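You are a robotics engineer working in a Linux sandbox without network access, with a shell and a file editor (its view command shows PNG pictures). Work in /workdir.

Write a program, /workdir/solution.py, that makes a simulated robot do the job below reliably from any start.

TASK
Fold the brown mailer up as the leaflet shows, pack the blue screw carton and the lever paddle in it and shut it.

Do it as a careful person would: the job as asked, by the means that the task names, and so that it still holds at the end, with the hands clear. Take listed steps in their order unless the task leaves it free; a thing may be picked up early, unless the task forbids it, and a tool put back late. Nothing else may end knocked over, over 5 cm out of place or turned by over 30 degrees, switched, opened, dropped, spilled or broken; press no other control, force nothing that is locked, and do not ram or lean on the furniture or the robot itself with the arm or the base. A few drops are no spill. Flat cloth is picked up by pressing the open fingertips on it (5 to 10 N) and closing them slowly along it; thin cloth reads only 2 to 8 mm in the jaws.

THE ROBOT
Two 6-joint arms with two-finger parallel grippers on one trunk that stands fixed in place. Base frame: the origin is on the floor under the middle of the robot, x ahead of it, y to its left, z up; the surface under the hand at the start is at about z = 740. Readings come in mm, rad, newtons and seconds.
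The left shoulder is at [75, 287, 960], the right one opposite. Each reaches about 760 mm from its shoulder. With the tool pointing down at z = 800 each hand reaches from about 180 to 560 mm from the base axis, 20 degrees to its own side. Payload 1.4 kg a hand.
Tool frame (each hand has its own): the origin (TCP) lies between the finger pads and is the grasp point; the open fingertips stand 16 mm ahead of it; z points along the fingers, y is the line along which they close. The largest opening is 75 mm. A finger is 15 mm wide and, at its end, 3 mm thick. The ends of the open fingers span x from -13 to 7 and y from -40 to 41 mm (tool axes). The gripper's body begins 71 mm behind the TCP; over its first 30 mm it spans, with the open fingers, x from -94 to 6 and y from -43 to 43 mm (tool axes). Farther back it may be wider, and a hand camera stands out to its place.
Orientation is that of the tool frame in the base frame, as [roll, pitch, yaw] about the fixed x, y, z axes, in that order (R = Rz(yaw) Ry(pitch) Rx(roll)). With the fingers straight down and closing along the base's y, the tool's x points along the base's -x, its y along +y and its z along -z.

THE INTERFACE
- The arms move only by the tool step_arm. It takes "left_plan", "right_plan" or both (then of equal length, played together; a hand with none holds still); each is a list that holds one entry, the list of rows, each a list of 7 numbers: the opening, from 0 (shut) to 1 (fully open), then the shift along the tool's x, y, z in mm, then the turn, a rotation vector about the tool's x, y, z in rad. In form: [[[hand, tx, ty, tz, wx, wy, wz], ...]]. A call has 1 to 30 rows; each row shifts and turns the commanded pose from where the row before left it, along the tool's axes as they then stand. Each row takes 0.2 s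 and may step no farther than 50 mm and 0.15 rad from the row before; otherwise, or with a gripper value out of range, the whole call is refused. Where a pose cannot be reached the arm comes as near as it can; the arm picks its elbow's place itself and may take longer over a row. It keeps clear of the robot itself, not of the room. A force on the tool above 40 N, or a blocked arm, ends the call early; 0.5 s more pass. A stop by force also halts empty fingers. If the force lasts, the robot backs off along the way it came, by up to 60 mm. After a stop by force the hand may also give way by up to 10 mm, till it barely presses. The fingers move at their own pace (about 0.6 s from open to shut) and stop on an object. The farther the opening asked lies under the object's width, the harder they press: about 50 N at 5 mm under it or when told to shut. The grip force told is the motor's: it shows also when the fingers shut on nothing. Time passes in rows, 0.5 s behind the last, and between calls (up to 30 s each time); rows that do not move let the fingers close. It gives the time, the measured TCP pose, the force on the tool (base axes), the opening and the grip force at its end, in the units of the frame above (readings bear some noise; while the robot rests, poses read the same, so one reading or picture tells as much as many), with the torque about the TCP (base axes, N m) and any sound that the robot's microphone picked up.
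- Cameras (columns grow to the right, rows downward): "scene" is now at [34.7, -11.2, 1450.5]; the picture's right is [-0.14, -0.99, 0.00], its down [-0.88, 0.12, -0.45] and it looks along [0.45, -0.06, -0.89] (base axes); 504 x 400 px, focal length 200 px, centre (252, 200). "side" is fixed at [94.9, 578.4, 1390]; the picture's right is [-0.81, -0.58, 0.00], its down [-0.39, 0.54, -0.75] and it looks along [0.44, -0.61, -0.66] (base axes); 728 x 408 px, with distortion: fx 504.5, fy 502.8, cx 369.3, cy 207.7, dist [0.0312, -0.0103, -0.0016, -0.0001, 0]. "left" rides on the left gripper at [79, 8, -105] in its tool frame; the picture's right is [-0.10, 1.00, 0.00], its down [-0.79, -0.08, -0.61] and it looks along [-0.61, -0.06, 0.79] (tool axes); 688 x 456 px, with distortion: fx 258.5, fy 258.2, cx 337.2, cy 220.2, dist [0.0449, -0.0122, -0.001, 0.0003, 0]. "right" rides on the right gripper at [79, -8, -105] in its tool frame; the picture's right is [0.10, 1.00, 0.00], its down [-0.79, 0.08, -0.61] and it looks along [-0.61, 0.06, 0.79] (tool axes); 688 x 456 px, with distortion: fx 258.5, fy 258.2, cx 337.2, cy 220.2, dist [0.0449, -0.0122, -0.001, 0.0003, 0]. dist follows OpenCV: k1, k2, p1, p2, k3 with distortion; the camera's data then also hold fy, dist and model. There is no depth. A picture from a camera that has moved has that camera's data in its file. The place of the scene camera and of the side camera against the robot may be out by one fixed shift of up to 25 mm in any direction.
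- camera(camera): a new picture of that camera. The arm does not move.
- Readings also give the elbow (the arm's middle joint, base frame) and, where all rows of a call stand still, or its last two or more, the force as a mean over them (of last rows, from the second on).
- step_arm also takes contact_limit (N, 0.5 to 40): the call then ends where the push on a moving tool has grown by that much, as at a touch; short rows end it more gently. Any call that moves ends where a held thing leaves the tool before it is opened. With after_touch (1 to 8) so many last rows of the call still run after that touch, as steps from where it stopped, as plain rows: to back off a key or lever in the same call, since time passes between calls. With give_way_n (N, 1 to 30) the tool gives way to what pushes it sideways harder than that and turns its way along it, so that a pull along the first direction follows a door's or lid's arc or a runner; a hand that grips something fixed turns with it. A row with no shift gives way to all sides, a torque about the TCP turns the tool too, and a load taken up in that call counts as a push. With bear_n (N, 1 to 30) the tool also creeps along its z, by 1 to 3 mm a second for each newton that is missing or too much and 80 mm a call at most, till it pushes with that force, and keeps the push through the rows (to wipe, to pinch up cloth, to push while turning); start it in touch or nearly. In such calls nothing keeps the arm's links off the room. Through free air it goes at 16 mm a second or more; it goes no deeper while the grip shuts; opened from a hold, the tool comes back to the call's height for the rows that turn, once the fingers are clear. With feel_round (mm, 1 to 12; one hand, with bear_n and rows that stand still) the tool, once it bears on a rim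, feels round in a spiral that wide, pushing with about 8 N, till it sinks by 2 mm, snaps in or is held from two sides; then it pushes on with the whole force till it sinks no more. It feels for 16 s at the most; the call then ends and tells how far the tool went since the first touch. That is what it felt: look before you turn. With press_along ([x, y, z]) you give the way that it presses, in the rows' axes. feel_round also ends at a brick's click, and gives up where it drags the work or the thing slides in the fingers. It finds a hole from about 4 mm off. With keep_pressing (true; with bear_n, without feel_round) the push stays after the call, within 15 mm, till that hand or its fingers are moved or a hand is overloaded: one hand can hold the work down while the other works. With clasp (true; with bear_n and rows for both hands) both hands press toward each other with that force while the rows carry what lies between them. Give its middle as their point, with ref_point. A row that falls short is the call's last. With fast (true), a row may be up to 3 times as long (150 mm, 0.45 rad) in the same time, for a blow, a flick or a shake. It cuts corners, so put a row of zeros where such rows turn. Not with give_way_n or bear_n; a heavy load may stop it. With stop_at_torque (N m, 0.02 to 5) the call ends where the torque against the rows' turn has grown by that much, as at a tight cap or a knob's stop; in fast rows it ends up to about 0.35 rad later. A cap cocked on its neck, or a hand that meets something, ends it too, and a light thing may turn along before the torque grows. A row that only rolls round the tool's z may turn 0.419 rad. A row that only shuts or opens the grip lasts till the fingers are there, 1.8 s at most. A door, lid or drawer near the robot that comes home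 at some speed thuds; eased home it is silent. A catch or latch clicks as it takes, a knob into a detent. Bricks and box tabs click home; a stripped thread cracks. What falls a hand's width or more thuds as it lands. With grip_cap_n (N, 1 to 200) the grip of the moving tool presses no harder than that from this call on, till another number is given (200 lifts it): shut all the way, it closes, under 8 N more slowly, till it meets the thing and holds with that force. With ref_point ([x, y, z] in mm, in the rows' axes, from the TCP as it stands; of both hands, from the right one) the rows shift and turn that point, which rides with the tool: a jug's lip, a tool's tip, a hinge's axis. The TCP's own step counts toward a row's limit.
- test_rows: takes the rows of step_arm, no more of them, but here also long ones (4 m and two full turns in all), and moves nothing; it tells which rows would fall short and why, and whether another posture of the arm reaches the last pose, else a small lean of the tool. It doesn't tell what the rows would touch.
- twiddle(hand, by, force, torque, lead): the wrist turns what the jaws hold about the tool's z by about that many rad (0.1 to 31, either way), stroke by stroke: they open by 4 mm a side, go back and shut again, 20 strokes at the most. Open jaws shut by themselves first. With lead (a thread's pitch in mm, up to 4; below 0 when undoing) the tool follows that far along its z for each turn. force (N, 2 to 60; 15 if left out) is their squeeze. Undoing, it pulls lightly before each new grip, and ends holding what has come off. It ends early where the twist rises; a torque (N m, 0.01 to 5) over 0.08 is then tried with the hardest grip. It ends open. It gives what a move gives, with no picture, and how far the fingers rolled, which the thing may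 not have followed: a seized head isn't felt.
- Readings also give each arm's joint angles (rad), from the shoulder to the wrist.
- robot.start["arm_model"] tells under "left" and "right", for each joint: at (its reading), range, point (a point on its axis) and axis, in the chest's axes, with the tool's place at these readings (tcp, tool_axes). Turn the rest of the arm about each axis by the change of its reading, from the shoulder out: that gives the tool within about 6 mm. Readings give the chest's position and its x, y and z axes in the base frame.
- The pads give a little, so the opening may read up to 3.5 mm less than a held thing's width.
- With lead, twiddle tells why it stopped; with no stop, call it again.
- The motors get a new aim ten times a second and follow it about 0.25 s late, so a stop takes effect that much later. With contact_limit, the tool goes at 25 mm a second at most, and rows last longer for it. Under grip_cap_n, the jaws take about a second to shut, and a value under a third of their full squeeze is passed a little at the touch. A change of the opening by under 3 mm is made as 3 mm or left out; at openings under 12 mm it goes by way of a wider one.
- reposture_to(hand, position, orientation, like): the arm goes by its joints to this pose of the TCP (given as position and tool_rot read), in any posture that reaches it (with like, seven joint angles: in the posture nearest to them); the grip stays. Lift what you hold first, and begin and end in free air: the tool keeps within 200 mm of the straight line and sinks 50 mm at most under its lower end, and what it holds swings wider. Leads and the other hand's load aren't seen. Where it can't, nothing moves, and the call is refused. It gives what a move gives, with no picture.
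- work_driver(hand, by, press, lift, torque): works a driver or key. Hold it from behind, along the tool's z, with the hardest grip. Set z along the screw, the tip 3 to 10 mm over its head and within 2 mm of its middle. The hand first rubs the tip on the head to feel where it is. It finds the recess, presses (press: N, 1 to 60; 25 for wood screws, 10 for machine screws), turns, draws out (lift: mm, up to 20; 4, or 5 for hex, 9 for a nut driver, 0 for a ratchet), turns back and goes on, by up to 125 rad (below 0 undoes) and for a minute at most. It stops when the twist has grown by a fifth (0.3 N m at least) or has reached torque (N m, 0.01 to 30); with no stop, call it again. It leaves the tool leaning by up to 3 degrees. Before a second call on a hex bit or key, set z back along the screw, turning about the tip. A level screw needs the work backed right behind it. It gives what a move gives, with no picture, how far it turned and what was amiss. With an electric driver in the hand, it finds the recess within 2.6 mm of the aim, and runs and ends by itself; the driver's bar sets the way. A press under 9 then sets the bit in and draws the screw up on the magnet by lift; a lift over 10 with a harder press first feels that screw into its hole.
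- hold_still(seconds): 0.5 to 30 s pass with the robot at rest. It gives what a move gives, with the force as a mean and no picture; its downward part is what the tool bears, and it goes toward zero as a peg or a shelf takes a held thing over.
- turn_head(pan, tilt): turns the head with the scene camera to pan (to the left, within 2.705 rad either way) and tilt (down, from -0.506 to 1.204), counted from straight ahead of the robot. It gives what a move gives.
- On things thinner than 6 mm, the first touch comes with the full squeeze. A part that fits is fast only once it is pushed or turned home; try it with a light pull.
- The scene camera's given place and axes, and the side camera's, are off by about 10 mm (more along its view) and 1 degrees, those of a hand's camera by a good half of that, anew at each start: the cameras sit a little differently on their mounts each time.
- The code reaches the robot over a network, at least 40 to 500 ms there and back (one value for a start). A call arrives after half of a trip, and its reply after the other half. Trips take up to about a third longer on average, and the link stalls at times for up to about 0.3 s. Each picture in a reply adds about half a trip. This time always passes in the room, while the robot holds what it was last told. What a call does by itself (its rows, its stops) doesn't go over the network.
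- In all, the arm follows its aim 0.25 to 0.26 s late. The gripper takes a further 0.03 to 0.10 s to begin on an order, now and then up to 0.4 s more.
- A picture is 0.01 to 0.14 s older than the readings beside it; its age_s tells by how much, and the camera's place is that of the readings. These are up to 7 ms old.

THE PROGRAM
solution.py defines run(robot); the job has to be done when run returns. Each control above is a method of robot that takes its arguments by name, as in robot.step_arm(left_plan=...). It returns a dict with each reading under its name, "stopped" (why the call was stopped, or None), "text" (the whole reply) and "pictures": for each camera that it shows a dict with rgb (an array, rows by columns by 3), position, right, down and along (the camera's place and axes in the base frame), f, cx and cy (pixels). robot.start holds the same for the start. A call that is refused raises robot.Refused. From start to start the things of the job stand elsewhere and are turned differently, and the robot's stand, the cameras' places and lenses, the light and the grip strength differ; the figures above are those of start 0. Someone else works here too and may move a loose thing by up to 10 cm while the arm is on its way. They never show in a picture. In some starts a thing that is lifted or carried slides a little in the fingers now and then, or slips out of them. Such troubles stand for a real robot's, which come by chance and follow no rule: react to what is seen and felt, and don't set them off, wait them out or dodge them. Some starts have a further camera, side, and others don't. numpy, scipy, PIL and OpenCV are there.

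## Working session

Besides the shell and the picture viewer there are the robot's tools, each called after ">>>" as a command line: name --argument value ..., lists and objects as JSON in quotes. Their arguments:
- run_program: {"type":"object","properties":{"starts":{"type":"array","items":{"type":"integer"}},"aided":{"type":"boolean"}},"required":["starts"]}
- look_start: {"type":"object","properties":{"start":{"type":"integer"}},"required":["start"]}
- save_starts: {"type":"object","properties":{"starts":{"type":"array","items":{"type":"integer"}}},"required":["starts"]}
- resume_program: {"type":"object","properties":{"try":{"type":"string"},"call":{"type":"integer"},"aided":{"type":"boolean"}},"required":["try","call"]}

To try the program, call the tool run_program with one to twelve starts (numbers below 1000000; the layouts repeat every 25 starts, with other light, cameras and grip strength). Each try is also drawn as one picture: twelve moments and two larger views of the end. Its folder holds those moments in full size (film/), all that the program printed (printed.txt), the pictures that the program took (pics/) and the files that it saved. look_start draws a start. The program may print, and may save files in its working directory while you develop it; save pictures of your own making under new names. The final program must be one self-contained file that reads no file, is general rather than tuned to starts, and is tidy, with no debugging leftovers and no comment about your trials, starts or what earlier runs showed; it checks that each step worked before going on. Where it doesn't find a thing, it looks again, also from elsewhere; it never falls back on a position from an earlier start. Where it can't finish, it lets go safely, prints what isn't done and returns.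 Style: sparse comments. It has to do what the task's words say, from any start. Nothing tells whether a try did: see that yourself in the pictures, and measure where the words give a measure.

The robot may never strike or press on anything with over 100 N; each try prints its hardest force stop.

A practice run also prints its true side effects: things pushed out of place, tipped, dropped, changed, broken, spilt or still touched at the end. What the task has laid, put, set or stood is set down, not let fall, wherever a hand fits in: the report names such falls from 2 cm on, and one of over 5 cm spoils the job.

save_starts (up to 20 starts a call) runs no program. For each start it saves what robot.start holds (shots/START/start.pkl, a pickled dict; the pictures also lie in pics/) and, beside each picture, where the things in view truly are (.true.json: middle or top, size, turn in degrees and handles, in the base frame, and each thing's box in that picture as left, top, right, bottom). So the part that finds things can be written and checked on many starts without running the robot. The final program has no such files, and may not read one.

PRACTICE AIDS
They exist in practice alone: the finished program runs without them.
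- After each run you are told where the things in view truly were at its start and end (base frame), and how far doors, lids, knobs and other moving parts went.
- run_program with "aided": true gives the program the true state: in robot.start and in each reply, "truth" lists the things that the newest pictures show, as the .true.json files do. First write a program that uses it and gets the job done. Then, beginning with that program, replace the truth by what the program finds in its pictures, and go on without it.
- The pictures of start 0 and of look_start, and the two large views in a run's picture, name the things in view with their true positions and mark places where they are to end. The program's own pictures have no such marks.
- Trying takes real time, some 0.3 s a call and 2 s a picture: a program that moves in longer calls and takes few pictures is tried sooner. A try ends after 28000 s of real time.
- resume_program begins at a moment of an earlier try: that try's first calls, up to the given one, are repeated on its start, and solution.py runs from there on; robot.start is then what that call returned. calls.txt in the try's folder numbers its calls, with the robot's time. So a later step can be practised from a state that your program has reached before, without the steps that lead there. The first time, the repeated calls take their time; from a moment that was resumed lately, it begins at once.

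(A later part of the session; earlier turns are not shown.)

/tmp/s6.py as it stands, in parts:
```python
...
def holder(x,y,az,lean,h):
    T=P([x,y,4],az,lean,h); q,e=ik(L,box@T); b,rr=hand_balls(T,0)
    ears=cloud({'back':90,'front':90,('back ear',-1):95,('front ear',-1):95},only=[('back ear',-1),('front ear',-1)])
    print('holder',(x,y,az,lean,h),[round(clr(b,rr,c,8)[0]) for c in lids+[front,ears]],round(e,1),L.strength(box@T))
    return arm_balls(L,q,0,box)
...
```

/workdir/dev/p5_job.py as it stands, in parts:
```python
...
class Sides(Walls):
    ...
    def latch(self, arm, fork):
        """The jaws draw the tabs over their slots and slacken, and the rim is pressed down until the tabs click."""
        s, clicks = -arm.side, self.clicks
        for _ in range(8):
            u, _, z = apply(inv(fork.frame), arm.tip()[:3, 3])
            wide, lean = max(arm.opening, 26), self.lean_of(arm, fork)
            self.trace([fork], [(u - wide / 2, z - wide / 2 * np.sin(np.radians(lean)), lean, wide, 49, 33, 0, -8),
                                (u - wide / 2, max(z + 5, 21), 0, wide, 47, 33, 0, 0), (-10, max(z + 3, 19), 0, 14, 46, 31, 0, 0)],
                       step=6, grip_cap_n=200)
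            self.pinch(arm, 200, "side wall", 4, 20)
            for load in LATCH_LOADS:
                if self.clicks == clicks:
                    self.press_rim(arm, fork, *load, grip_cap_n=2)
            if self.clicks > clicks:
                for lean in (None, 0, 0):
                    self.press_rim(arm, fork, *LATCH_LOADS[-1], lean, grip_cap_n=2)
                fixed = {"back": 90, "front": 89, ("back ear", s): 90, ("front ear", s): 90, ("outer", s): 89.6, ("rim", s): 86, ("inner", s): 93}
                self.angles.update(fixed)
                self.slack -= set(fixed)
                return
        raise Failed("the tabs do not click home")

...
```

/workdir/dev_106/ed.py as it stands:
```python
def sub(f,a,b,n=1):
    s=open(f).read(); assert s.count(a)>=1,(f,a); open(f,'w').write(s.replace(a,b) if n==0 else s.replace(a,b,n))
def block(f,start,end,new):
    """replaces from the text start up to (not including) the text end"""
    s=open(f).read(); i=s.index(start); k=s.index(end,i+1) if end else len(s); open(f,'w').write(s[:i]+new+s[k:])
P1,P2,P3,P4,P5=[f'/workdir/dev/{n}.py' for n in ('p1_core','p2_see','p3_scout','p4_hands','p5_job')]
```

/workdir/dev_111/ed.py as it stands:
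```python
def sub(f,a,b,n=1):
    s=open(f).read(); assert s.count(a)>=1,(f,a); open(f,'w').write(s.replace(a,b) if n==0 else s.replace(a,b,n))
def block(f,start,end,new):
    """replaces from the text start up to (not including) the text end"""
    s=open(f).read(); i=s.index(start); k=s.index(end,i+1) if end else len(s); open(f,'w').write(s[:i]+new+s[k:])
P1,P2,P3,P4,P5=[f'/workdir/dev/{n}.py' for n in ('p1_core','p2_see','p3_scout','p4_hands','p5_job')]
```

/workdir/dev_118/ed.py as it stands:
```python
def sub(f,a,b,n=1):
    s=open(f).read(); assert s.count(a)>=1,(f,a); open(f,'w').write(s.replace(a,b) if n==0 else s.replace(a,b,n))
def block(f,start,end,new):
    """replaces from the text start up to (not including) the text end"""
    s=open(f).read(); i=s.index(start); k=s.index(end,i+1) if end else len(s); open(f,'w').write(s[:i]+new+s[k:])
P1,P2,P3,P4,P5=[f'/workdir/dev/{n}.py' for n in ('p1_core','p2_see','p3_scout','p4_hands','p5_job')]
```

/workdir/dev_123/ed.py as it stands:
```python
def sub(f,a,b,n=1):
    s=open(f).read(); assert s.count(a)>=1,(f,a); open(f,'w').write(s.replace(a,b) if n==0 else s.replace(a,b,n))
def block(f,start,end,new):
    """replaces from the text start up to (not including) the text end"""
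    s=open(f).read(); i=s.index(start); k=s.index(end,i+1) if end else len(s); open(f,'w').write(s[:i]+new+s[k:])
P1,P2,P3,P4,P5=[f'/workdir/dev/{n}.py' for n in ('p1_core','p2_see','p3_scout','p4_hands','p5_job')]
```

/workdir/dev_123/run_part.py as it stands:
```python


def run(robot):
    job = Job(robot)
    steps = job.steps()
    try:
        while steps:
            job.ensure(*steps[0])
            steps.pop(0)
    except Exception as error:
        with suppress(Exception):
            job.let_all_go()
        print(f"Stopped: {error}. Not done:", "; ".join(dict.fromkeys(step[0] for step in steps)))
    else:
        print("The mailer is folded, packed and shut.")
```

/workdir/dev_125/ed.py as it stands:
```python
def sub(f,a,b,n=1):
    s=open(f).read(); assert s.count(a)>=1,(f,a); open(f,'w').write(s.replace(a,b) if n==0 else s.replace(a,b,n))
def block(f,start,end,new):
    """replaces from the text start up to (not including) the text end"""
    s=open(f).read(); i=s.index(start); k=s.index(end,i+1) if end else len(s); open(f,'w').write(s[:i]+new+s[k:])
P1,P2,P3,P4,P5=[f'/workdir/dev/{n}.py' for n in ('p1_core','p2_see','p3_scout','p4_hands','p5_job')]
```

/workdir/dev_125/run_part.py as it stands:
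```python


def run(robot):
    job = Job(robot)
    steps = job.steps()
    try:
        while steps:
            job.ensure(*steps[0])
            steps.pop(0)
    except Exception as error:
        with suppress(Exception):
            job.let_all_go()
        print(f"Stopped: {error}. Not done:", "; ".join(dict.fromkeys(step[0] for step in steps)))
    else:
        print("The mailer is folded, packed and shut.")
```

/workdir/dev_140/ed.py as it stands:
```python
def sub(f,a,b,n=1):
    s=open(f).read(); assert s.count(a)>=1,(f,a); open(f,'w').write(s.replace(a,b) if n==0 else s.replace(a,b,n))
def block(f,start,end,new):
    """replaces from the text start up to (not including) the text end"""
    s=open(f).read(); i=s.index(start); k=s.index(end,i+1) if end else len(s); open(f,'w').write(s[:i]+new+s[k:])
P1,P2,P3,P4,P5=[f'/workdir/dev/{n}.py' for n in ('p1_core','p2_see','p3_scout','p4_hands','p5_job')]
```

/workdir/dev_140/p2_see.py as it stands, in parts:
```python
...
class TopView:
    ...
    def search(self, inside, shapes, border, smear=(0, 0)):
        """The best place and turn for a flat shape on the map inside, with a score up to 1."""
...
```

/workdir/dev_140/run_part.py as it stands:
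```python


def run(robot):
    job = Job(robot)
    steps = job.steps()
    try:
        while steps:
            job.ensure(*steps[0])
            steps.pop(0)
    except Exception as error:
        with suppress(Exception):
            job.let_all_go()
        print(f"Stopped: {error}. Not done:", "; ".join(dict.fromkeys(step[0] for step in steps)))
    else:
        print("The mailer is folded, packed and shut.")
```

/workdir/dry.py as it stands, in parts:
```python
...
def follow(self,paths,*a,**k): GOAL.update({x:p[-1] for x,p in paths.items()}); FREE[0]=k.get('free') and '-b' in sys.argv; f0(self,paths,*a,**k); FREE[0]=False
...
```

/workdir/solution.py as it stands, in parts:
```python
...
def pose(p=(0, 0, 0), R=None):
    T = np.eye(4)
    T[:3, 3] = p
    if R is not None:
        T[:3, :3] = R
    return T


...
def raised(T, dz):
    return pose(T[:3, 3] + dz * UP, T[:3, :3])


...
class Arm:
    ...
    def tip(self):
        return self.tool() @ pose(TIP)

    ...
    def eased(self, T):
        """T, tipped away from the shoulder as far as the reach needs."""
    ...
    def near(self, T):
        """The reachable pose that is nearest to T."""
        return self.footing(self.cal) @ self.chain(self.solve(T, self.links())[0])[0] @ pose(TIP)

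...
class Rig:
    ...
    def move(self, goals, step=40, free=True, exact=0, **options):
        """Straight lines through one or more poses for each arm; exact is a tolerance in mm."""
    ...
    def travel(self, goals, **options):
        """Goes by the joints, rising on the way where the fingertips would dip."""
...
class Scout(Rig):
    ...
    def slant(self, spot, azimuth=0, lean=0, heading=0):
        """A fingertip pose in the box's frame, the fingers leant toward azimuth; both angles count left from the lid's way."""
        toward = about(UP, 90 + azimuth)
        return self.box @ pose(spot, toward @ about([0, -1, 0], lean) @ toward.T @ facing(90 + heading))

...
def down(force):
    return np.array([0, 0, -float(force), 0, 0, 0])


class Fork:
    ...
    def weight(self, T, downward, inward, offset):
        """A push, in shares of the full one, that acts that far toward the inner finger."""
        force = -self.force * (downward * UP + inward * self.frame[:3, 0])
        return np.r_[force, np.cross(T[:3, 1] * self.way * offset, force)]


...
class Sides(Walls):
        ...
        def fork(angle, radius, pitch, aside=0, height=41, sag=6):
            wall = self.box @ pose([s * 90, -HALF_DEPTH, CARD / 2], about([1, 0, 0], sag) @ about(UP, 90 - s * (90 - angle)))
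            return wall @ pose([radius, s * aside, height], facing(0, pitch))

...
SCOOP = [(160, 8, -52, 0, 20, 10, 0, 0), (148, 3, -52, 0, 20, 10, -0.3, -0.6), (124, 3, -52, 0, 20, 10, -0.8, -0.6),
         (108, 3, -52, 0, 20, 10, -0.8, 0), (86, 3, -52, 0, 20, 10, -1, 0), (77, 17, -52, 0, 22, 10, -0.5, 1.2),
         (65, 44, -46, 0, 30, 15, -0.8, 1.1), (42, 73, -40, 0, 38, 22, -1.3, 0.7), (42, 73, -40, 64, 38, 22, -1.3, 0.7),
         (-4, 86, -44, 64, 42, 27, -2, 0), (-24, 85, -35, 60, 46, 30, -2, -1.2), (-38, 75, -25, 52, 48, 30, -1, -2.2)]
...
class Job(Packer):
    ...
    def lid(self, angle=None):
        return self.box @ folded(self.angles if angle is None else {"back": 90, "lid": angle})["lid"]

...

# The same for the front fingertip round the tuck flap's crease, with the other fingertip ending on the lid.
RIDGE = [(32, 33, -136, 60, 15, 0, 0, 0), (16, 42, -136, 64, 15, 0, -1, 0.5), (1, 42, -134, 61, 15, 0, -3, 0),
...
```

```bash
cd /workdir/dev && python - <<'E'
from ed import *
sub(P5,"for lean in (None, 0, 0):","for lean in (None, 0):")
E
cd /workdir; sed -n 1,60p runs/144_start162/log.txt | cut -c1-190 | head -48; python - <<'E'
import re,glob,collections
C=collections.Counter()
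for f in sorted(glob.glob('runs/1[2-4]*/log.txt')):
    L=open(f).read()
    for st in ('10','11'):
        m=re.search(rf'STEP {st}\n(.*?)( over \||$)',L,re.S)
        if m: C[st,len(re.findall(r'obs err.*inner:',m[1]))]+=1
print(sorted(C.items()))
E
grep -h Trouble runs/1[2-4]*/printed.txt | cut -c1-120 | sort | uniq -c | sort -rn | head -30
```

```text
STEP 11
== roll the left side call 318 t 677.6
#321 pinched side wall | box -2 -1 -1 | back=89 front=88 Lbe=90 Lfe=83 lid=-21 Rbe=90 Rfe=90 Rinner=90 Router=90 Rwall top=90 | tip 89 0 29 off -1 0 -1 F 0 -1 -6 o9 g24
#322 slid | box -0 -4 -1 |  | tip 90 -3 30 off 0 -3 -0 F -3 2 -7 o9 g25
#326 obs err [-1.2  0.9] 0.3 moved [-1.4 -3.4] -0.3 share 56  | 
#328 obs err [-0.5  0.8] 0.2 moved [ 0.7 -0.1] -0.1 share 75  | 
lift 14 25
plant left [ 1.7 12.5 -7.4]
squeeze -2.5 66.8
#337 stroke | box 0 -1 -0 | Linner=31 | tip 26 -4 20 off -3 -4 2 F -11 -6 -27 o64 g10
squeeze -2.5 67.6
#340 stroke | box 0 -1 -0 | Linner=38 | tip 27 -5 21 off -3 -5 1 F -11 -6 -27 o62 g20
#343 obs err [-0.8  0.6] 0.2 moved [-0.3 -0.1] -0.0 share 76 Linner:7/11 | Linner=11 Lwall top=-2
#345 obs err [-0.9  0.7] 0.1 moved [-0.1  0.1] -0.0 share 75  | 
lift 14 25
plant left [ 1.9  9.7 -7.1]
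squeeze -2.5 65.1
#354 stroke | box 1 -1 -0 | Linner=43 | tip 24 -5 20 off -4 -5 1 F -12 -7 -27 o62 g11
#357 obs err [-1.   0.6] 0.1 moved [-0.1 -0.1] -0.1 share 77 Linner:12/15 | Linner=15
#361 over | box 1 -1 -0 | Lfe=90 Linner=56 Louter=90 Lwall top=25 | tip -20 -27 70 off -3 3 -0 F -8 -8 -3 o52 g0
#362 in | box 1 -1 -0 | Linner=113 Lwall top=23 | tip -20 -26 25 off -3 7 -0 F -6 -8 -13 o52 g0
#363 press 12 3 0 -21 lean -23 | box 1 -1 -0 | Linner=109 Lwall top=26 | tip -22 -24 23 off -3 3 -0 F -4 1 -16 o52 g1
#364 press 18 8 0 -18 lean -20 | box 1 -1 -0 | Linner=66 Lwall top=70 | tip -26 -23 20 off -6 1 0 F -12 -4 -17 o52 g0
#365 press 20 12 0 -15 lean -16 | box 2 -1 -0 | Lbe=100 Lfe=99 Linner=68 Lwall top=74 | tip -25 -24 19 off -1 -1 3 F -20 -8 -24 o50 g4
#366 press 20 12 0 -14 lean -15 | box 2 -1 -0 |  | tip -24 -25 20 off 1 -2 4 F -23 -9 -25 o50 g5
#368 pinched side wall | box 2 -1 -0 | Lbe=90 Lfe=90 Linner=108 Lwall top=72 | tip -88 30 22 off 3 -1 -2 F -10 -7 10 o8 g57
#369 press 8 0 0 None lean -2 | box 2 -1 -0 |  | tip -7 -29 17 off -1 1 -1 F 1 -1 -12 o9 g5
#370 press 16 2 2 None lean -2 | box 2 -1 -0 | Linner=104 Lwall top=77 | tip -8 -26 11 off -1 3 -4 F 4 0 -18 o9 g5
  [ 371 heard : click, click ]
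#371 press 23 5 3 None lean -2 | box 2 -1 -0 | Linner=97 Lwall top=83 | tip -10 -22 6 off -2 4 -2 F 2 -2 -27 o9 g4
#372 press 23 5 3 None lean -1 | box 2 -1 -0 | Linner=90 Lwall top=90 | tip -8 -21 3 off 2 1 -0 F 0 -1 -28 o9 g4
#373 press 23 5 3 0 lean -0 | box 2 -1 -0 |  | tip -8 -25 8 off -1 2 1 F -0 0 -30 o10 g6
#374 press 23 5 3 0 lean -0 | box 2 -1 -0 |  | tip -8 -26 9 off 1 -1 3 F -4 -1 -30 o10 g5
#380 obs err [-0.1  1.1] 0.0 moved [2.  0.5] -0.1 share 97 lid:-22/-20 tuck flap:24/0 | 
END 11@790 90 90 90 89
== end call 380 t 789.6
real s 169.2 {'step_arm': array([ 56., 160., 112.]), 'camera': array([6., 4., 0.])}
[(('10', 1), 42), (('10', 2), 4), (('11', 1), 32), (('11', 2), 13), (('11', 3), 4), (('11', 5), 1)]
     12 Trouble while trying to roll the left side: the side flap does not bend over
      5 Trouble while trying to roll the left side: the jaws missed the side wall
      4 Trouble while trying to move the lever paddle aside: the lever paddle is out of reach
      4 Trouble while trying to move the lever paddle aside: the jaws missed the lever paddle
      3 Trouble while trying to roll the left side: the side flap stays flat
      3 Trouble while trying to fold the right ears: stopped in row 7 (right hand): the force on the tool passed its limit at 40
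      2 Trouble while trying to turn the mailer sideways: the jaws missed the front wall
      2 Trouble while trying to roll the left side: left hand out of reach, approached as far as the arm can: row 1 (row 1: the 
      2 Trouble while trying to raise the front wall: the mailer is not in sight
      2 Trouble while trying to pack the screw carton: the jaws missed the screw carton
      1 Trouble while trying to roll the left side: the left hand cannot reach [372. 154. 896.]
      1 Trouble while trying to roll the left side: left hand out of reach, approached as far as the arm can: row 5 (row 5: the 
      1 Trouble while trying to raise the front wall: left hand out of reach, approached as far as the arm can: row 5 (row 5: th
      1 Trouble while trying to pack the screw carton: the screw carton is no longer where it was
      1 Trouble while trying to pack the screw carton: the hand has lost its load
      1 Trouble while trying to pack the lever paddle: the lever paddle is no longer where it was
      1 Trouble while trying to pack the lever paddle: the hand has lost its load
      1 Trouble while trying to move the screw carton aside: the jaws missed the screw carton
```

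```bash
cd /workdir && awk 'length>140 {print FILENAME": "FNR": "$0}' dev/p[0-9]_*.py dev/run_part.py | grep -v -E "dbg\(|note\(" ; cat dev/p2_see.py
```

```text
dev/p4_hands.py: 56:         self.follow({arm: [arm.near(raised(arm.tip(), z)) for z in (0, 6, 16, min(35, height), height)]}, push={arm: [down(f) for f in (8, 0, 0, 0, 0)]})
dev/p4_hands.py: 107:             self.follow({arm: [T]}, push={arm: fork.weight(T, 1, 0.14, 0.3 * width)}, grips={arm: [0]}, grip_cap_n=0.44 * fork.force, rest=3)
dev/p4_hands.py: 117:         path = [fork(0, fork.floor, lean, w) for w in widths] + [fork(0, fork.floor, a, 75) for a in np.linspace(lean, end, 2 + int(lean / 7))[1:]]
dev/p5_job.py: 372:                 fixed = {"back": 90, "front": 89, ("back ear", s): 90, ("front ear", s): 90, ("outer", s): 89.6, ("rim", s): 86, ("inner", s): 93}
dev/p5_job.py: 432:         self.move({holder: pose(self.box[:3, :3] @ [22, 0, 3]) @ holder.goal}, step=8, free=False)  # an ear that stands out jams its side wall
dev/p5_job.py: 736:         self.travel({arm: [arm.near(arm.goal @ pose([0, 0, -30])), arm.eased(self.slant([150, 0, 200], 70, 45, 90)), arm.near(T @ pose([0, 0, -35]))]},
dev/p5_job.py: 868:         make_room = [(f"move the {item.name} aside", self.clear_away, item) for item in items] + [("move the mailer within reach", self.draw_near)]


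# ---------------------------------------------------------------- the mailer's panels
# The mailer's frame: origin under the middle of its floor, x to its right, y toward the lid.

HALF_DEPTH = 56.5


def mirrored(half):
    return half + [(-x, y) for x, y in half[::-1]]


def panel_table():
    """For each panel: its parent, a point on its crease, the way it points when flat, its outline."""
    panels = {
        "floor": (None, (0, 0), 0, mirrored([(93.2, -56.5), (93.2, 56.5)])),
        "front": ("floor", (0, -56.5), -90, mirrored([(3, -111.5), (8, -115), (10, -121.4), (90, -121.4), (90, -56.5)])),
        "back": ("floor", (0, 56.5), 90, mirrored([(90, 56.5), (90, 121.4)])),
        "lid": ("back", (0, 121.4), 90, mirrored([(82.3, 121.4), (82.3, 231.1)])),
        "tuck": ("lid", (0, 231.1), 90, mirrored([(77, 231.1), (77, 270), (71.5, 283.5), (58, 289.5)])),
    }
    ear = [(90, 59.5), (141, 59.5), (141, 104), (120, 117.5), (90, 118.5)]
    wing = [(82.3, 124), (100, 129.5), (110, 137), (125, 153), (138, 170), (138, 204), (82.3, 223)]
    inner = [(165.2, 54), (227.5, 51), (227.5, 41), (230.3, 39), (230.3, 21), (227.5, 19)]
    for s in (1, -1):
        for name, parent, (x, y), shape in (
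                ("front ear", "front", (90, -89), [(x, -y) for x, y in ear]), ("back ear", "back", (90, 89), ear),
                ("wing", "lid", (82.3, 187), wing),
                ("outer", "floor", (93.2, 0), [(93.2, -58), (158.4, -58), (158.4, 58), (93.2, 58)]),
                ("rim", ("outer", s), (158.4, 0), [(158.4, -54.4), (165.2, -54.3), (165.2, 54.3), (158.4, 54.4)]),
                ("inner", ("rim", s), (165.2, 0), inner + [(x, -y) for x, y in inner[::-1]])):
            panels[name, s] = (parent, (s * x, y), 90 - 90 * s, [(s * x, y) for x, y in shape])
    return panels


PANELS = panel_table()


def crease(name):
    """A crease's frame on the flat blank: x points along the flap, z up, the origin in mid card."""
    _, (x, y), way, _ = PANELS[name]
    return pose([x, y, CARD / 2], about(UP, way))


CREASES = {name: (crease(name), inv(crease(name))) for name in PANELS}


def folded(angles):
    """Where each panel is, in the mailer's frame, for these crease angles."""
    places = {None: np.eye(4)}
    for name, (parent, *_) in PANELS.items():
        c, s = np.cos(np.radians(angles.get(name, 0))), np.sin(np.radians(angles.get(name, 0)))
        there, back = CREASES[name]
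        places[name] = places[parent] @ there @ np.array([[c, 0, -s, 0], [0, 1, 0, 0], [s, 0, c, 0], [0, 0, 0, 1]]) @ back
    del places[None]
    return places


def lineage(name):
    return [name, *lineage(PANELS[name][0])] if name else []


def edge_samples():
    """Points in mid card along all outlines: their panel, place and direction."""
    rows = []
    for k, shape in enumerate(OUTLINES):
        for a, b in zip(shape, np.roll(shape, -1, 0)):
            count = int(np.linalg.norm(b - a) / 5)
            rows += [(k, a + (b - a) * (i + 0.5) / count, unit(b - a)) for i in range(count)]
    return map(np.array, zip(*rows))


def flat_map():
    """Which panel lies at each half millimetre of the flat blank."""
    labels = np.full((1200, 1200), 255, np.uint8)
    for k, shape in enumerate(OUTLINES):
        cv2.fillPoly(labels, [np.round((shape[:, :2] + 300) * 32).astype(np.int32)], k, shift=4)
    return labels


NAMES = list(PANELS)
OUTLINES = [np.array([(x, y, CARD / 2) for x, y in PANELS[name][3]]) for name in NAMES]
OWNER, EDGE_POINTS, EDGE_WAYS = edge_samples()
FLAT_MAP = flat_map()


def placed(box, angles):
    return box @ np.array(list(folded(angles).values()))


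def first_hit(places, eye, rays):
    """How many of its own lengths each ray goes before it meets card."""
    depth = np.full(len(rays), np.inf)
    for k, T in enumerate(places):
        origin, way = apply(inv(T), eye), rays @ T[:3, :3]
        for z in (0, CARD):
            s = (z - origin[2]) / np.where(np.abs(way[:, 2]) < 1e-6, 1e-6, way[:, 2])
            x, y = np.clip((origin[:2] + s[:, None] * way[:, :2] + 300) * 2 + 0.5, 0, 1199).astype(int).T
            depth = np.where((s > 0) & (FLAT_MAP[y, x] == k), np.minimum(depth, s), depth)
    return depth


def silhouette(places, eye):
    """The mailer's outline as seen from eye: points, their outward directions and their panels."""
    R, owner = np.tile(places[OWNER, :3, :3], (2, 1, 1)), np.tile(OWNER, 2)
    points = np.einsum("nij,nj->ni", R, np.tile(EDGE_POINTS, (2, 1))) + places[owner, :3, 3]
    out = unit(np.cross(points - eye, np.einsum("nij,nj->ni", R, np.r_[EDGE_WAYS, -EDGE_WAYS])))
    points += R[:, :, 2] * np.sign((R[:, :, 2] * out).sum(1, keepdims=True)) * CARD / 2
    for step in (0.9, 6):
        free = np.isinf(first_hit(places, eye, points + step * out - eye))
        points, out, owner = points[free], out[free], owner[free]
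    return points, out, owner


# ---------------------------------------------------------------- finding things

def find_edges(picture, camera, points, out, reach):
    """How many mm further out the step from card to background lies; where none shows, nan."""
    uv = picture.project(points, camera)
    across = picture.project(points + out, camera) - uv
    scale = np.linalg.norm(across, axis=1) + 1e-6
    span = np.clip(np.ceil(reach * np.median(scale)), 2, 40)
    steps = np.arange(-span - 3, span + 3.1, 0.5)
    light, red, tone = (picture.sample(c, uv[:, None] + unit(across)[:, None] * steps[:, None]) for c in picture.channels())
    drop = np.nan_to_num(red[:, 4:-8] - red[:, 8:-4])
    fits = (tone[:, :-12] > -0.22) & (tone[:, 12:] < -0.36) & (light[:, 12:] > 0.72 * light[:, :-12])
    score = np.where(fits, drop, 0)
    rows, best = np.arange(len(uv)), np.clip(score.argmax(1), 1, score.shape[1] - 2)
    a, b, c = (drop[rows, best + k] for k in (-1, 0, 1))
    offset = steps[6:-6][best] + 0.5 * np.clip(0.5 * (a - c) / np.minimum(a - 2 * b + c, -1e-3), -1, 1)
    good = (score[rows, best] > 6) & ((points - camera[:3, 3]) @ camera[:3, 2] > 30)
    return np.where(good, offset / scale, np.nan), scale


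Fit = namedtuple("Fit", "box angles cameras covariance share")


def fit_mailer(pictures, box, angles, loose, shift, wobble, reaches=(20, 12, 8, 5, 4, 4)):
    """Fits the mailer's outline to the pictures.

    loose, shift and wobble tell how far some creases (degrees), the mailer (mm) and each camera (mm) may be off.
    """
    count = 3 + len(loose)
    spread = np.r_[shift, shift, shift / 2, list(loose.values()), np.kron(wobble, [1, 1, 1, 3, 3, 3])] + 1e-3
    moves = np.array([[crease in lineage(name) for crease in loose] for name in NAMES], float)
    x = np.zeros(len(spread))

    def state():
        return (box @ pose([x[0], x[1], 0], about(UP, x[2])), {**angles, **{n: angles.get(n, 0) + d for n, d in zip(loose, x[3:])}},
                [p.place @ nudge(d) for p, d in zip(pictures, x[count:].reshape(-1, 6))])

    for reach in reaches:
        B, bent, cameras = state()
        places = placed(B, bent)
        hinges = [places[NAMES.index(name)] @ CREASES[name][0] for name in loose]
        rows, offsets, noise = [], [], []
        for i, (picture, camera) in enumerate(zip(pictures, cameras)):
            points, out, owner = silhouette(places, camera[:3, 3])
            offset, scale = find_edges(picture, camera, points, out, reach)
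            J = np.zeros((len(points), len(x)))
            J[:, :2] = out @ box[:3, :2]
            J[:, 2] = np.radians(np.cross(points - B[:3, 3], out)[:, 2])
            for k, H in enumerate(hinges):
                J[:, 3 + k] = np.radians(np.cross(points - H[:3, 3], out) @ -H[:3, 1]) * moves[owner, k]
            J[:, count + 6 * i:][:, :6] = -np.c_[out @ camera[:3, :3], np.cross(points - camera[:3, 3], out) @ camera[:3, :3] / 1000]
            rows.append(J), offsets.append(offset), noise.append(np.hypot(0.5, 0.25 / scale))
        found = np.isfinite(np.concatenate(offsets))
        J, offset, noise = (np.concatenate(v)[found] for v in (rows, offsets, noise))
        step = np.zeros(len(x))
        for slack in (1, 0.5, 0.25, 0.25):
            weight = 0.25 / (noise ** 2 + (reach / 16) ** 2) / (1 + ((offset - J @ step) / (noise + reach * slack)) ** 2) ** 2
            covariance = np.linalg.inv(J.T @ (J * weight[:, None]) + np.diag(spread ** -2.0))
            step = covariance @ (J.T @ (weight * offset) - x / spread ** 2)
        x += step
    return Fit(*state(), covariance, (np.abs(offset - J @ step) < 2.5 * noise).sum() / len(found))


def overlap(pictures, box, angles):
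    """How much card, less how much table, the mailer would cover in the pictures (cm²)."""
    corners = [apply(T, shape) for T, shape in zip(placed(box, angles), OUTLINES)]
    ends, total = np.cumsum([len(c) for c in corners])[:-1], 0
    for picture in pictures:
        kinds, zoom = picture.kinds()
        mask = np.zeros(kinds.shape, np.uint8)
        pixels = np.clip((picture.project(np.concatenate(corners)) + 0.5) * zoom - 0.5, -2000, 2000)
        for shape in np.split(np.round(pixels * 16).astype(np.int32), ends):
            cv2.fillPoly(mask, [shape], 1, shift=4)
        total += kinds[mask > 0].sum() * (np.linalg.norm(picture.place[:3, 3] - box[:3, 3]) / picture.focal[0] / zoom) ** 2 / 100
    return total


def scan_mailer(pictures, box, angles, loose, shift):
    """A coarse search, one number at a time, for where the mailer's shape covers the most card."""
    spread = np.array([shift, shift, shift / 2, *loose.values()], float)

    def state(x):
        return box @ pose([x[0], x[1], 0], about(UP, x[2])), {**angles, **{n: angles.get(n, 0) + d for n, d in zip(loose, x[3:])}}

    x = np.zeros(len(spread))
    for width in (3, 2, 1):
        for k in np.argsort(-spread, kind="stable")[:(spread >= 4).sum()]:
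            tries = [x + d * spread[k] * np.eye(len(x))[k] for d in np.linspace(-width, width, 15)]
            x = max(tries, key=lambda t: overlap(pictures, *state(t)) - ((t / spread) ** 2).sum())
    return state(x)


class TopView:
    """A picture laid out on a level plane; what it does not show, or what the gripper may hide, is nan."""

    def __init__(self, picture, z, x, y, size):
        self.size = size
        X, Y = np.meshgrid(np.arange(*x, size), np.arange(*y, size), indexing="ij")
        self.points = np.stack([X, Y, np.full(X.shape, z)], -1)
        uv = picture.project(self.points)
        if picture.arm:
            uv[uv[..., 1] > picture.project(TIP, picture.arm.mount)[1] + 10] = -1
        self.light, _, self.tone = (picture.sample(c, uv) for c in picture.channels())

    def spread(self, image, operation, mm):
        return cv2.morphologyEx(np.nan_to_num(image).astype(np.float32), operation, np.ones((2 * int(mm / self.size) + 1,) * 2, np.uint8))

    def search(self, inside, shapes, border, smear=(0, 0)):
        """The best place and turn for a flat shape on the map inside, with a score up to 1."""
        half = int((max(np.linalg.norm(shape[:, :2], axis=1).max() for shape in shapes) + border + np.hypot(*smear)) / self.size) + 1
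        likeness = np.pad(np.where(np.isnan(self.tone), 0, 2.0 * inside - 1), half).astype(np.float32)
        best = (-np.inf, None)
        for yaw in range(0, 360, 4):
            mask = np.zeros((2 * half + 1,) * 2, np.uint8)
            for shape in shapes:
                for t in (-1, 0, 1):
                    corners = (shape[:, :2] @ about(UP, yaw)[:2, :2].T + t * np.array(smear)) / self.size + half
                    cv2.fillPoly(mask, [np.round(corners[:, ::-1] * 16).astype(np.int32)], 1, shift=4)
            ring = self.spread(mask, cv2.MORPH_DILATE, border) - mask
            match = cv2.matchTemplate(likeness, (0.6 * mask / mask.sum() - 0.4 * ring / ring.sum()).astype(np.float32), cv2.TM_CCORR)
            i, j = np.unravel_index(match.argmax(), match.shape)
            if match[i, j] > best[0]:
                best = (match[i, j], flat(*self.points[i, j, :2], yaw))
        return best


def search_blank(picture):
    view = TopView(picture, TABLE, (50, 1000), (-750, 750), 6)
    score, place = view.search(view.tone > -0.25, OUTLINES, 18)
    return place if score > 0.6 else None


def table_edges(picture):
    """How far ahead the table begins, and how far it reaches to the left (1) and right (-1)."""
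    view = TopView(picture, TABLE, (140, 720), (-900, 900), 3)
    bare = view.spread((view.tone < -0.55) & (view.light > 60), cv2.MORPH_OPEN, 9)
    share, across = bare.mean(1), view.points[0, bare.sum(0) > 15, 1]
    return view.points[np.argmax(share > 0.4 * share.max()), 0, 0], {1: across.max(), -1: -across.min()}


def blue_and_white(view):
    grey = ~((view.tone < -0.56) | (view.tone > -0.25))
    floor = view.spread(view.spread(grey, cv2.MORPH_OPEN, 28), cv2.MORPH_DILATE, 3) > 0
    label = grey & ~floor & (view.light > 60) & (view.spread(view.tone < -0.84, cv2.MORPH_DILATE, 75) > 0)
    return view.spread((view.tone < -0.76) | label, cv2.MORPH_CLOSE, 4)


def dark(view):
    return (view.light < 0.65 * view.spread(view.light, cv2.MORPH_CLOSE, 30)) & (view.tone > -0.85) & (view.tone < -0.15)


# hold: where along it the jaws take it; squeeze: their force; slot: its place across the box.
Item = namedtuple("Item", "name width height outline looks hold squeeze slot")
CARTON = Item("screw carton", 46, 21, np.array(mirrored([(37.5, -23), (37.5, 23)])), blue_and_white, 0, 12, -30)
PADDLE = Item("lever paddle", 37, 17, np.array(mirrored([(7, -42), (8, -17), (18, 4), (18, 35), (12, 42)]))[:, ::-1], dark, 12, 20, 35)


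def search_item(picture, item, x, y):
    """Where the item lies within these bounds, or None."""
    view = TopView(picture, TABLE + item.height / 2, x, y, 3 if x[1] - x[0] > 300 else 1.5)
    ray = view.points.mean((0, 1)) - picture.place[:3, 3]
    score, place = view.search(item.looks(view), [item.outline], 9, ray[:2] / ray[2] * item.height * 0.4)
    note('search', item.name, round(score * 100), place[:2, 3], yaw_of(place))
    return place if score > 0.55 else None


def fingertip_pixels(pictures):
    """Where the two open fingertips are in a hand camera: they stay dark whatever lies behind."""
    bright = np.percentile([cv2.GaussianBlur(p.rgb.max(2).astype(np.float32), (0, 0), 0.6) for p in pictures], 60, axis=0)
    found = []
    for side in (-1, 1):
        u, v = pictures[0].project([5, side * 39.3, 14.8], pictures[0].arm.mount).astype(int)
        window = bright[v - 45:v + 60, u - 45:u + 45]
        level = (np.percentile(window[-25:], 15) + np.median(window[:25])) / 2
        _, labels = cv2.connectedComponents((window < level).astype(np.uint8))
        rows, columns = np.nonzero(labels == np.bincount(labels[-1], labels[-1] > 0).argmax())
        end = rows < rows.min() + 5
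        if rows.min() == 0 or end.sum() > 60:
            return None
        found.append([u - 45 + columns[end].mean(), v - 45 + rows[end].mean()])
    return np.array(found)


def calibrate(arms, views, tips, blank):
    """Fits both arms' errors to hand pictures of the blank, and gives the blank's place.

    A view is a picture, the camera's place in the blank's frame, and the covariance of that place.
    """
    size = len(Arm.PRIOR)
    floor = np.diag(np.array([0.6, 0.6, 0.6, 3, 3, 3]) ** 2)
    weights = [np.linalg.cholesky(np.linalg.inv(covariance + floor)).T for _, _, covariance in views]

    def split(x):
        cals = {arm: x[i * size:(i + 1) * size] for i, arm in enumerate(arms)}
        return cals, blank @ pose([x[-3], x[-2], 0], about(UP, x[-1] / 3))

    def errors(x):
        cals, origin = split(x)
        out = []
        for (picture, place, _), weight in zip(views, weights):
            D = inv(origin @ place) @ picture.arm.camera(picture.q, picture.lag, cals[picture.arm])
            out.append(weight @ np.r_[D[:3, 3], 1000 * turn_of(D[:3, :3])])
        for arm, cal in cals.items():
            picture = next(view[0] for view in views if view[0].arm is arm)
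            seen = picture.project([[5, -39.3, 14.8], [5, 39.3, 14.8]], arm.mount @ nudge(cal[12:18]))
            out += [(seen - tips[arm]).ravel() / 0.5, (cal - Arm.PRIOR) / Arm.SPREAD]
        return np.concatenate(out)

    fit = least_squares(errors, np.r_[arms[0].cal, arms[1].cal, np.zeros(3)], loss="soft_l1", f_scale=2.0, max_nfev=15)
    cals, origin = split(fit.x)
    for arm in arms:
        arm.cal = cals[arm]
    return origin
```

```bash
cd /workdir/dev && python - <<'E'
from ed import *
sub(P4,"""        self.follow({arm: [arm.near(raised(arm.tip(), z)) for z in (0, 6, 16, min(35, height), height)]}, push={arm: [down(f) for f in (8, 0, 0, 0, 0)]})""",
"""        path = [arm.near(raised(arm.tip(), z)) for z in (0, 6, 16, min(35, height), height)]
        self.follow({arm: path}, push={arm: [down(f) for f in (8, 0, 0, 0, 0)]})""")
sub(P4,"""            self.follow({arm: [T]}, push={arm: fork.weight(T, 1, 0.14, 0.3 * width)}, grips={arm: [0]}, grip_cap_n=0.44 * fork.force, rest=3)""",
"""            self.follow({arm: [T]}, push={arm: fork.weight(T, 1, 0.14, 0.3 * width)}, grips={arm: [0]},
                        grip_cap_n=0.44 * fork.force, rest=3)""")
sub(P4,"""        path = [fork(0, fork.floor, lean, w) for w in widths] + [fork(0, fork.floor, a, 75) for a in np.linspace(lean, end, 2 + int(lean / 7))[1:]]""",
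"""        leans = np.linspace(lean, end, 2 + int(lean / 7))[1:]
        path = [fork(0, fork.floor, lean, w) for w in widths] + [fork(0, fork.floor, a, 75) for a in leans]""")
sub(P5,"""                fixed = {"back": 90, "front": 89, ("back ear", s): 90, ("front ear", s): 90, ("outer", s): 89.6, ("rim", s): 86, ("inner", s): 93}""",
"""                fixed = {"back": 90, "front": 89, ("back ear", s): 90, ("front ear", s): 90,
                         ("outer", s): 89.6, ("rim", s): 89, ("inner", s): 90}""")
sub(P5,"""                for lean in (None, 0):
""","""                for lean in (None, 0):  # with the fingertips off the floor, the rail presses the rim level
""")
sub(P5,"""        self.move({holder: pose(self.box[:3, :3] @ [22, 0, 3]) @ holder.goal}, step=8, free=False)  # an ear that stands out jams its side wall""",
"""        tucked = pose(self.box[:3, :3] @ [22, 0, 3]) @ holder.goal  # an ear that stands out jams its side wall
        self.move({holder: tucked}, step=8, free=False)""")
sub(P5,"""        self.travel({arm: [arm.near(arm.goal @ pose([0, 0, -30])), arm.eased(self.slant([150, 0, 200], 70, 45, 90)), arm.near(T @ pose([0, 0, -35]))]},
""","""        beside = arm.eased(self.slant([150, 0, 200], 70, 45, 90))
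        self.travel({arm: [arm.near(arm.goal @ pose([0, 0, -30])), beside, arm.near(T @ pose([0, 0, -35]))]},
""")
sub(P5,"""        make_room = [(f"move the {item.name} aside", self.clear_away, item) for item in items] + [("move the mailer within reach", self.draw_near)]""",
"""        make_room = [(f"move the {item.name} aside", self.clear_away, item) for item in items]
        make_room.append(("move the mailer within reach", self.draw_near))""")
sub(P5,"# The same for the front fingertip round the tuck flap's crease, with the other fingertip ending on the lid.",
"# The front fingertip's way round the tuck flap's crease, laid out like SCOOP; the other fingertip ends on the lid.")
E
cd /workdir && python build.py && cp solution.py solution_146.py && diff solution_141.py solution.py; python dry.py -q | tail -8; cmp solution.py solution_146.py
```

```text
1988 lines
1000c1000,1001
<         self.follow({arm: [arm.near(raised(arm.tip(), z)) for z in (0, 6, 16, min(35, height), height)]}, push={arm: [down(f) for f in (8, 0, 0, 0, 0)]})
---
>         path = [arm.near(raised(arm.tip(), z)) for z in (0, 6, 16, min(35, height), height)]
>         self.follow({arm: path}, push={arm: [down(f) for f in (8, 0, 0, 0, 0)]})
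1048c1049,1050
<             self.follow({arm: [T]}, push={arm: fork.weight(T, 1, 0.14, 0.3 * width)}, grips={arm: [0]}, grip_cap_n=0.44 * fork.force, rest=3)
---
>             self.follow({arm: [T]}, push={arm: fork.weight(T, 1, 0.14, 0.3 * width)}, grips={arm: [0]},
>                         grip_cap_n=0.44 * fork.force, rest=3)
1057c1059,1060
<         path = [fork(0, fork.floor, lean, w) for w in widths] + [fork(0, fork.floor, a, 75) for a in np.linspace(lean, end, 2 + int(lean / 7))[1:]]
---
>         leans = np.linspace(lean, end, 2 + int(lean / 7))[1:]
>         path = [fork(0, fork.floor, lean, w) for w in widths] + [fork(0, fork.floor, a, 75) for a in leans]
1464,1465c1467,1470
<                 self.press_rim(arm, fork, *LATCH_LOADS[-1], grip_cap_n=2)
<                 fixed = {"back": 90, "front": 89, ("back ear", s): 90, ("front ear", s): 90, ("outer", s): 89.6, ("rim", s): 86, ("inner", s): 93}
---
>                 for lean in (None, 0):  # with the fingertips off the floor, the rail presses the rim level
>                     self.press_rim(arm, fork, *LATCH_LOADS[-1], lean, grip_cap_n=2)
>                 fixed = {"back": 90, "front": 89, ("back ear", s): 90, ("front ear", s): 90,
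>                          ("outer", s): 89.6, ("rim", s): 89, ("inner", s): 90}
1524c1529,1530
<         self.move({holder: pose(self.box[:3, :3] @ [22, 0, 3]) @ holder.goal}, step=8, free=False)  # an ear that stands out jams its side wall
---
>         tucked = pose(self.box[:3, :3] @ [22, 0, 3]) @ holder.goal  # an ear that stands out jams its side wall
>         self.move({holder: tucked}, step=8, free=False)
1819c1825,1826
<         self.travel({arm: [arm.near(arm.goal @ pose([0, 0, -30])), arm.eased(self.slant([150, 0, 200], 70, 45, 90)), arm.near(T @ pose([0, 0, -35]))]},
---
>         beside = arm.eased(self.slant([150, 0, 200], 70, 45, 90))
>         self.travel({arm: [arm.near(arm.goal @ pose([0, 0, -30])), beside, arm.near(T @ pose([0, 0, -35]))]},
1940c1947,1948
<         make_room = [(f"move the {item.name} aside", self.clear_away, item) for item in items] + [("move the mailer within reach", self.draw_near)]
---
>         make_room = [(f"move the {item.name} aside", self.clear_away, item) for item in items]
>         make_room.append(("move the mailer within reach", self.draw_near))
1962c1970
< # The same for the front fingertip round the tuck flap's crease, with the other fingertip ending on the lid.
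---
> # The front fingertip's way round the tuck flap's crease, laid out like SCOOP; the other fingertip ends on the lid.
layout 22 edge 287.0 [512.0, -150.0] -119.0
   shove right [-144.   86.    0.] [ 608.5 -301.8  740. ] [ 515.5 -156.6  740. ] [ 0.5 -0.  -0.9] -> [399.7 -35.2] -105.5
   front lift left -1 16 25 (32, 42, 40, 38)
layout 23 edge 293.0 [434.0, 96.0] -40.0
   shove left [-230.5    0.     0. ] [591.2 283.3 740. ] [586.3 112.  740. ] [ 0.5 -0.  -0.9] -> [394.8 -16.2] -56.2
   front lift right -1 0 25 (32, 42, 40, 38)
layout 24 edge 242.0 [446.0, -204.0] 54.0
   front lift right 1 16 25 (32, 42, 40, 38)
```

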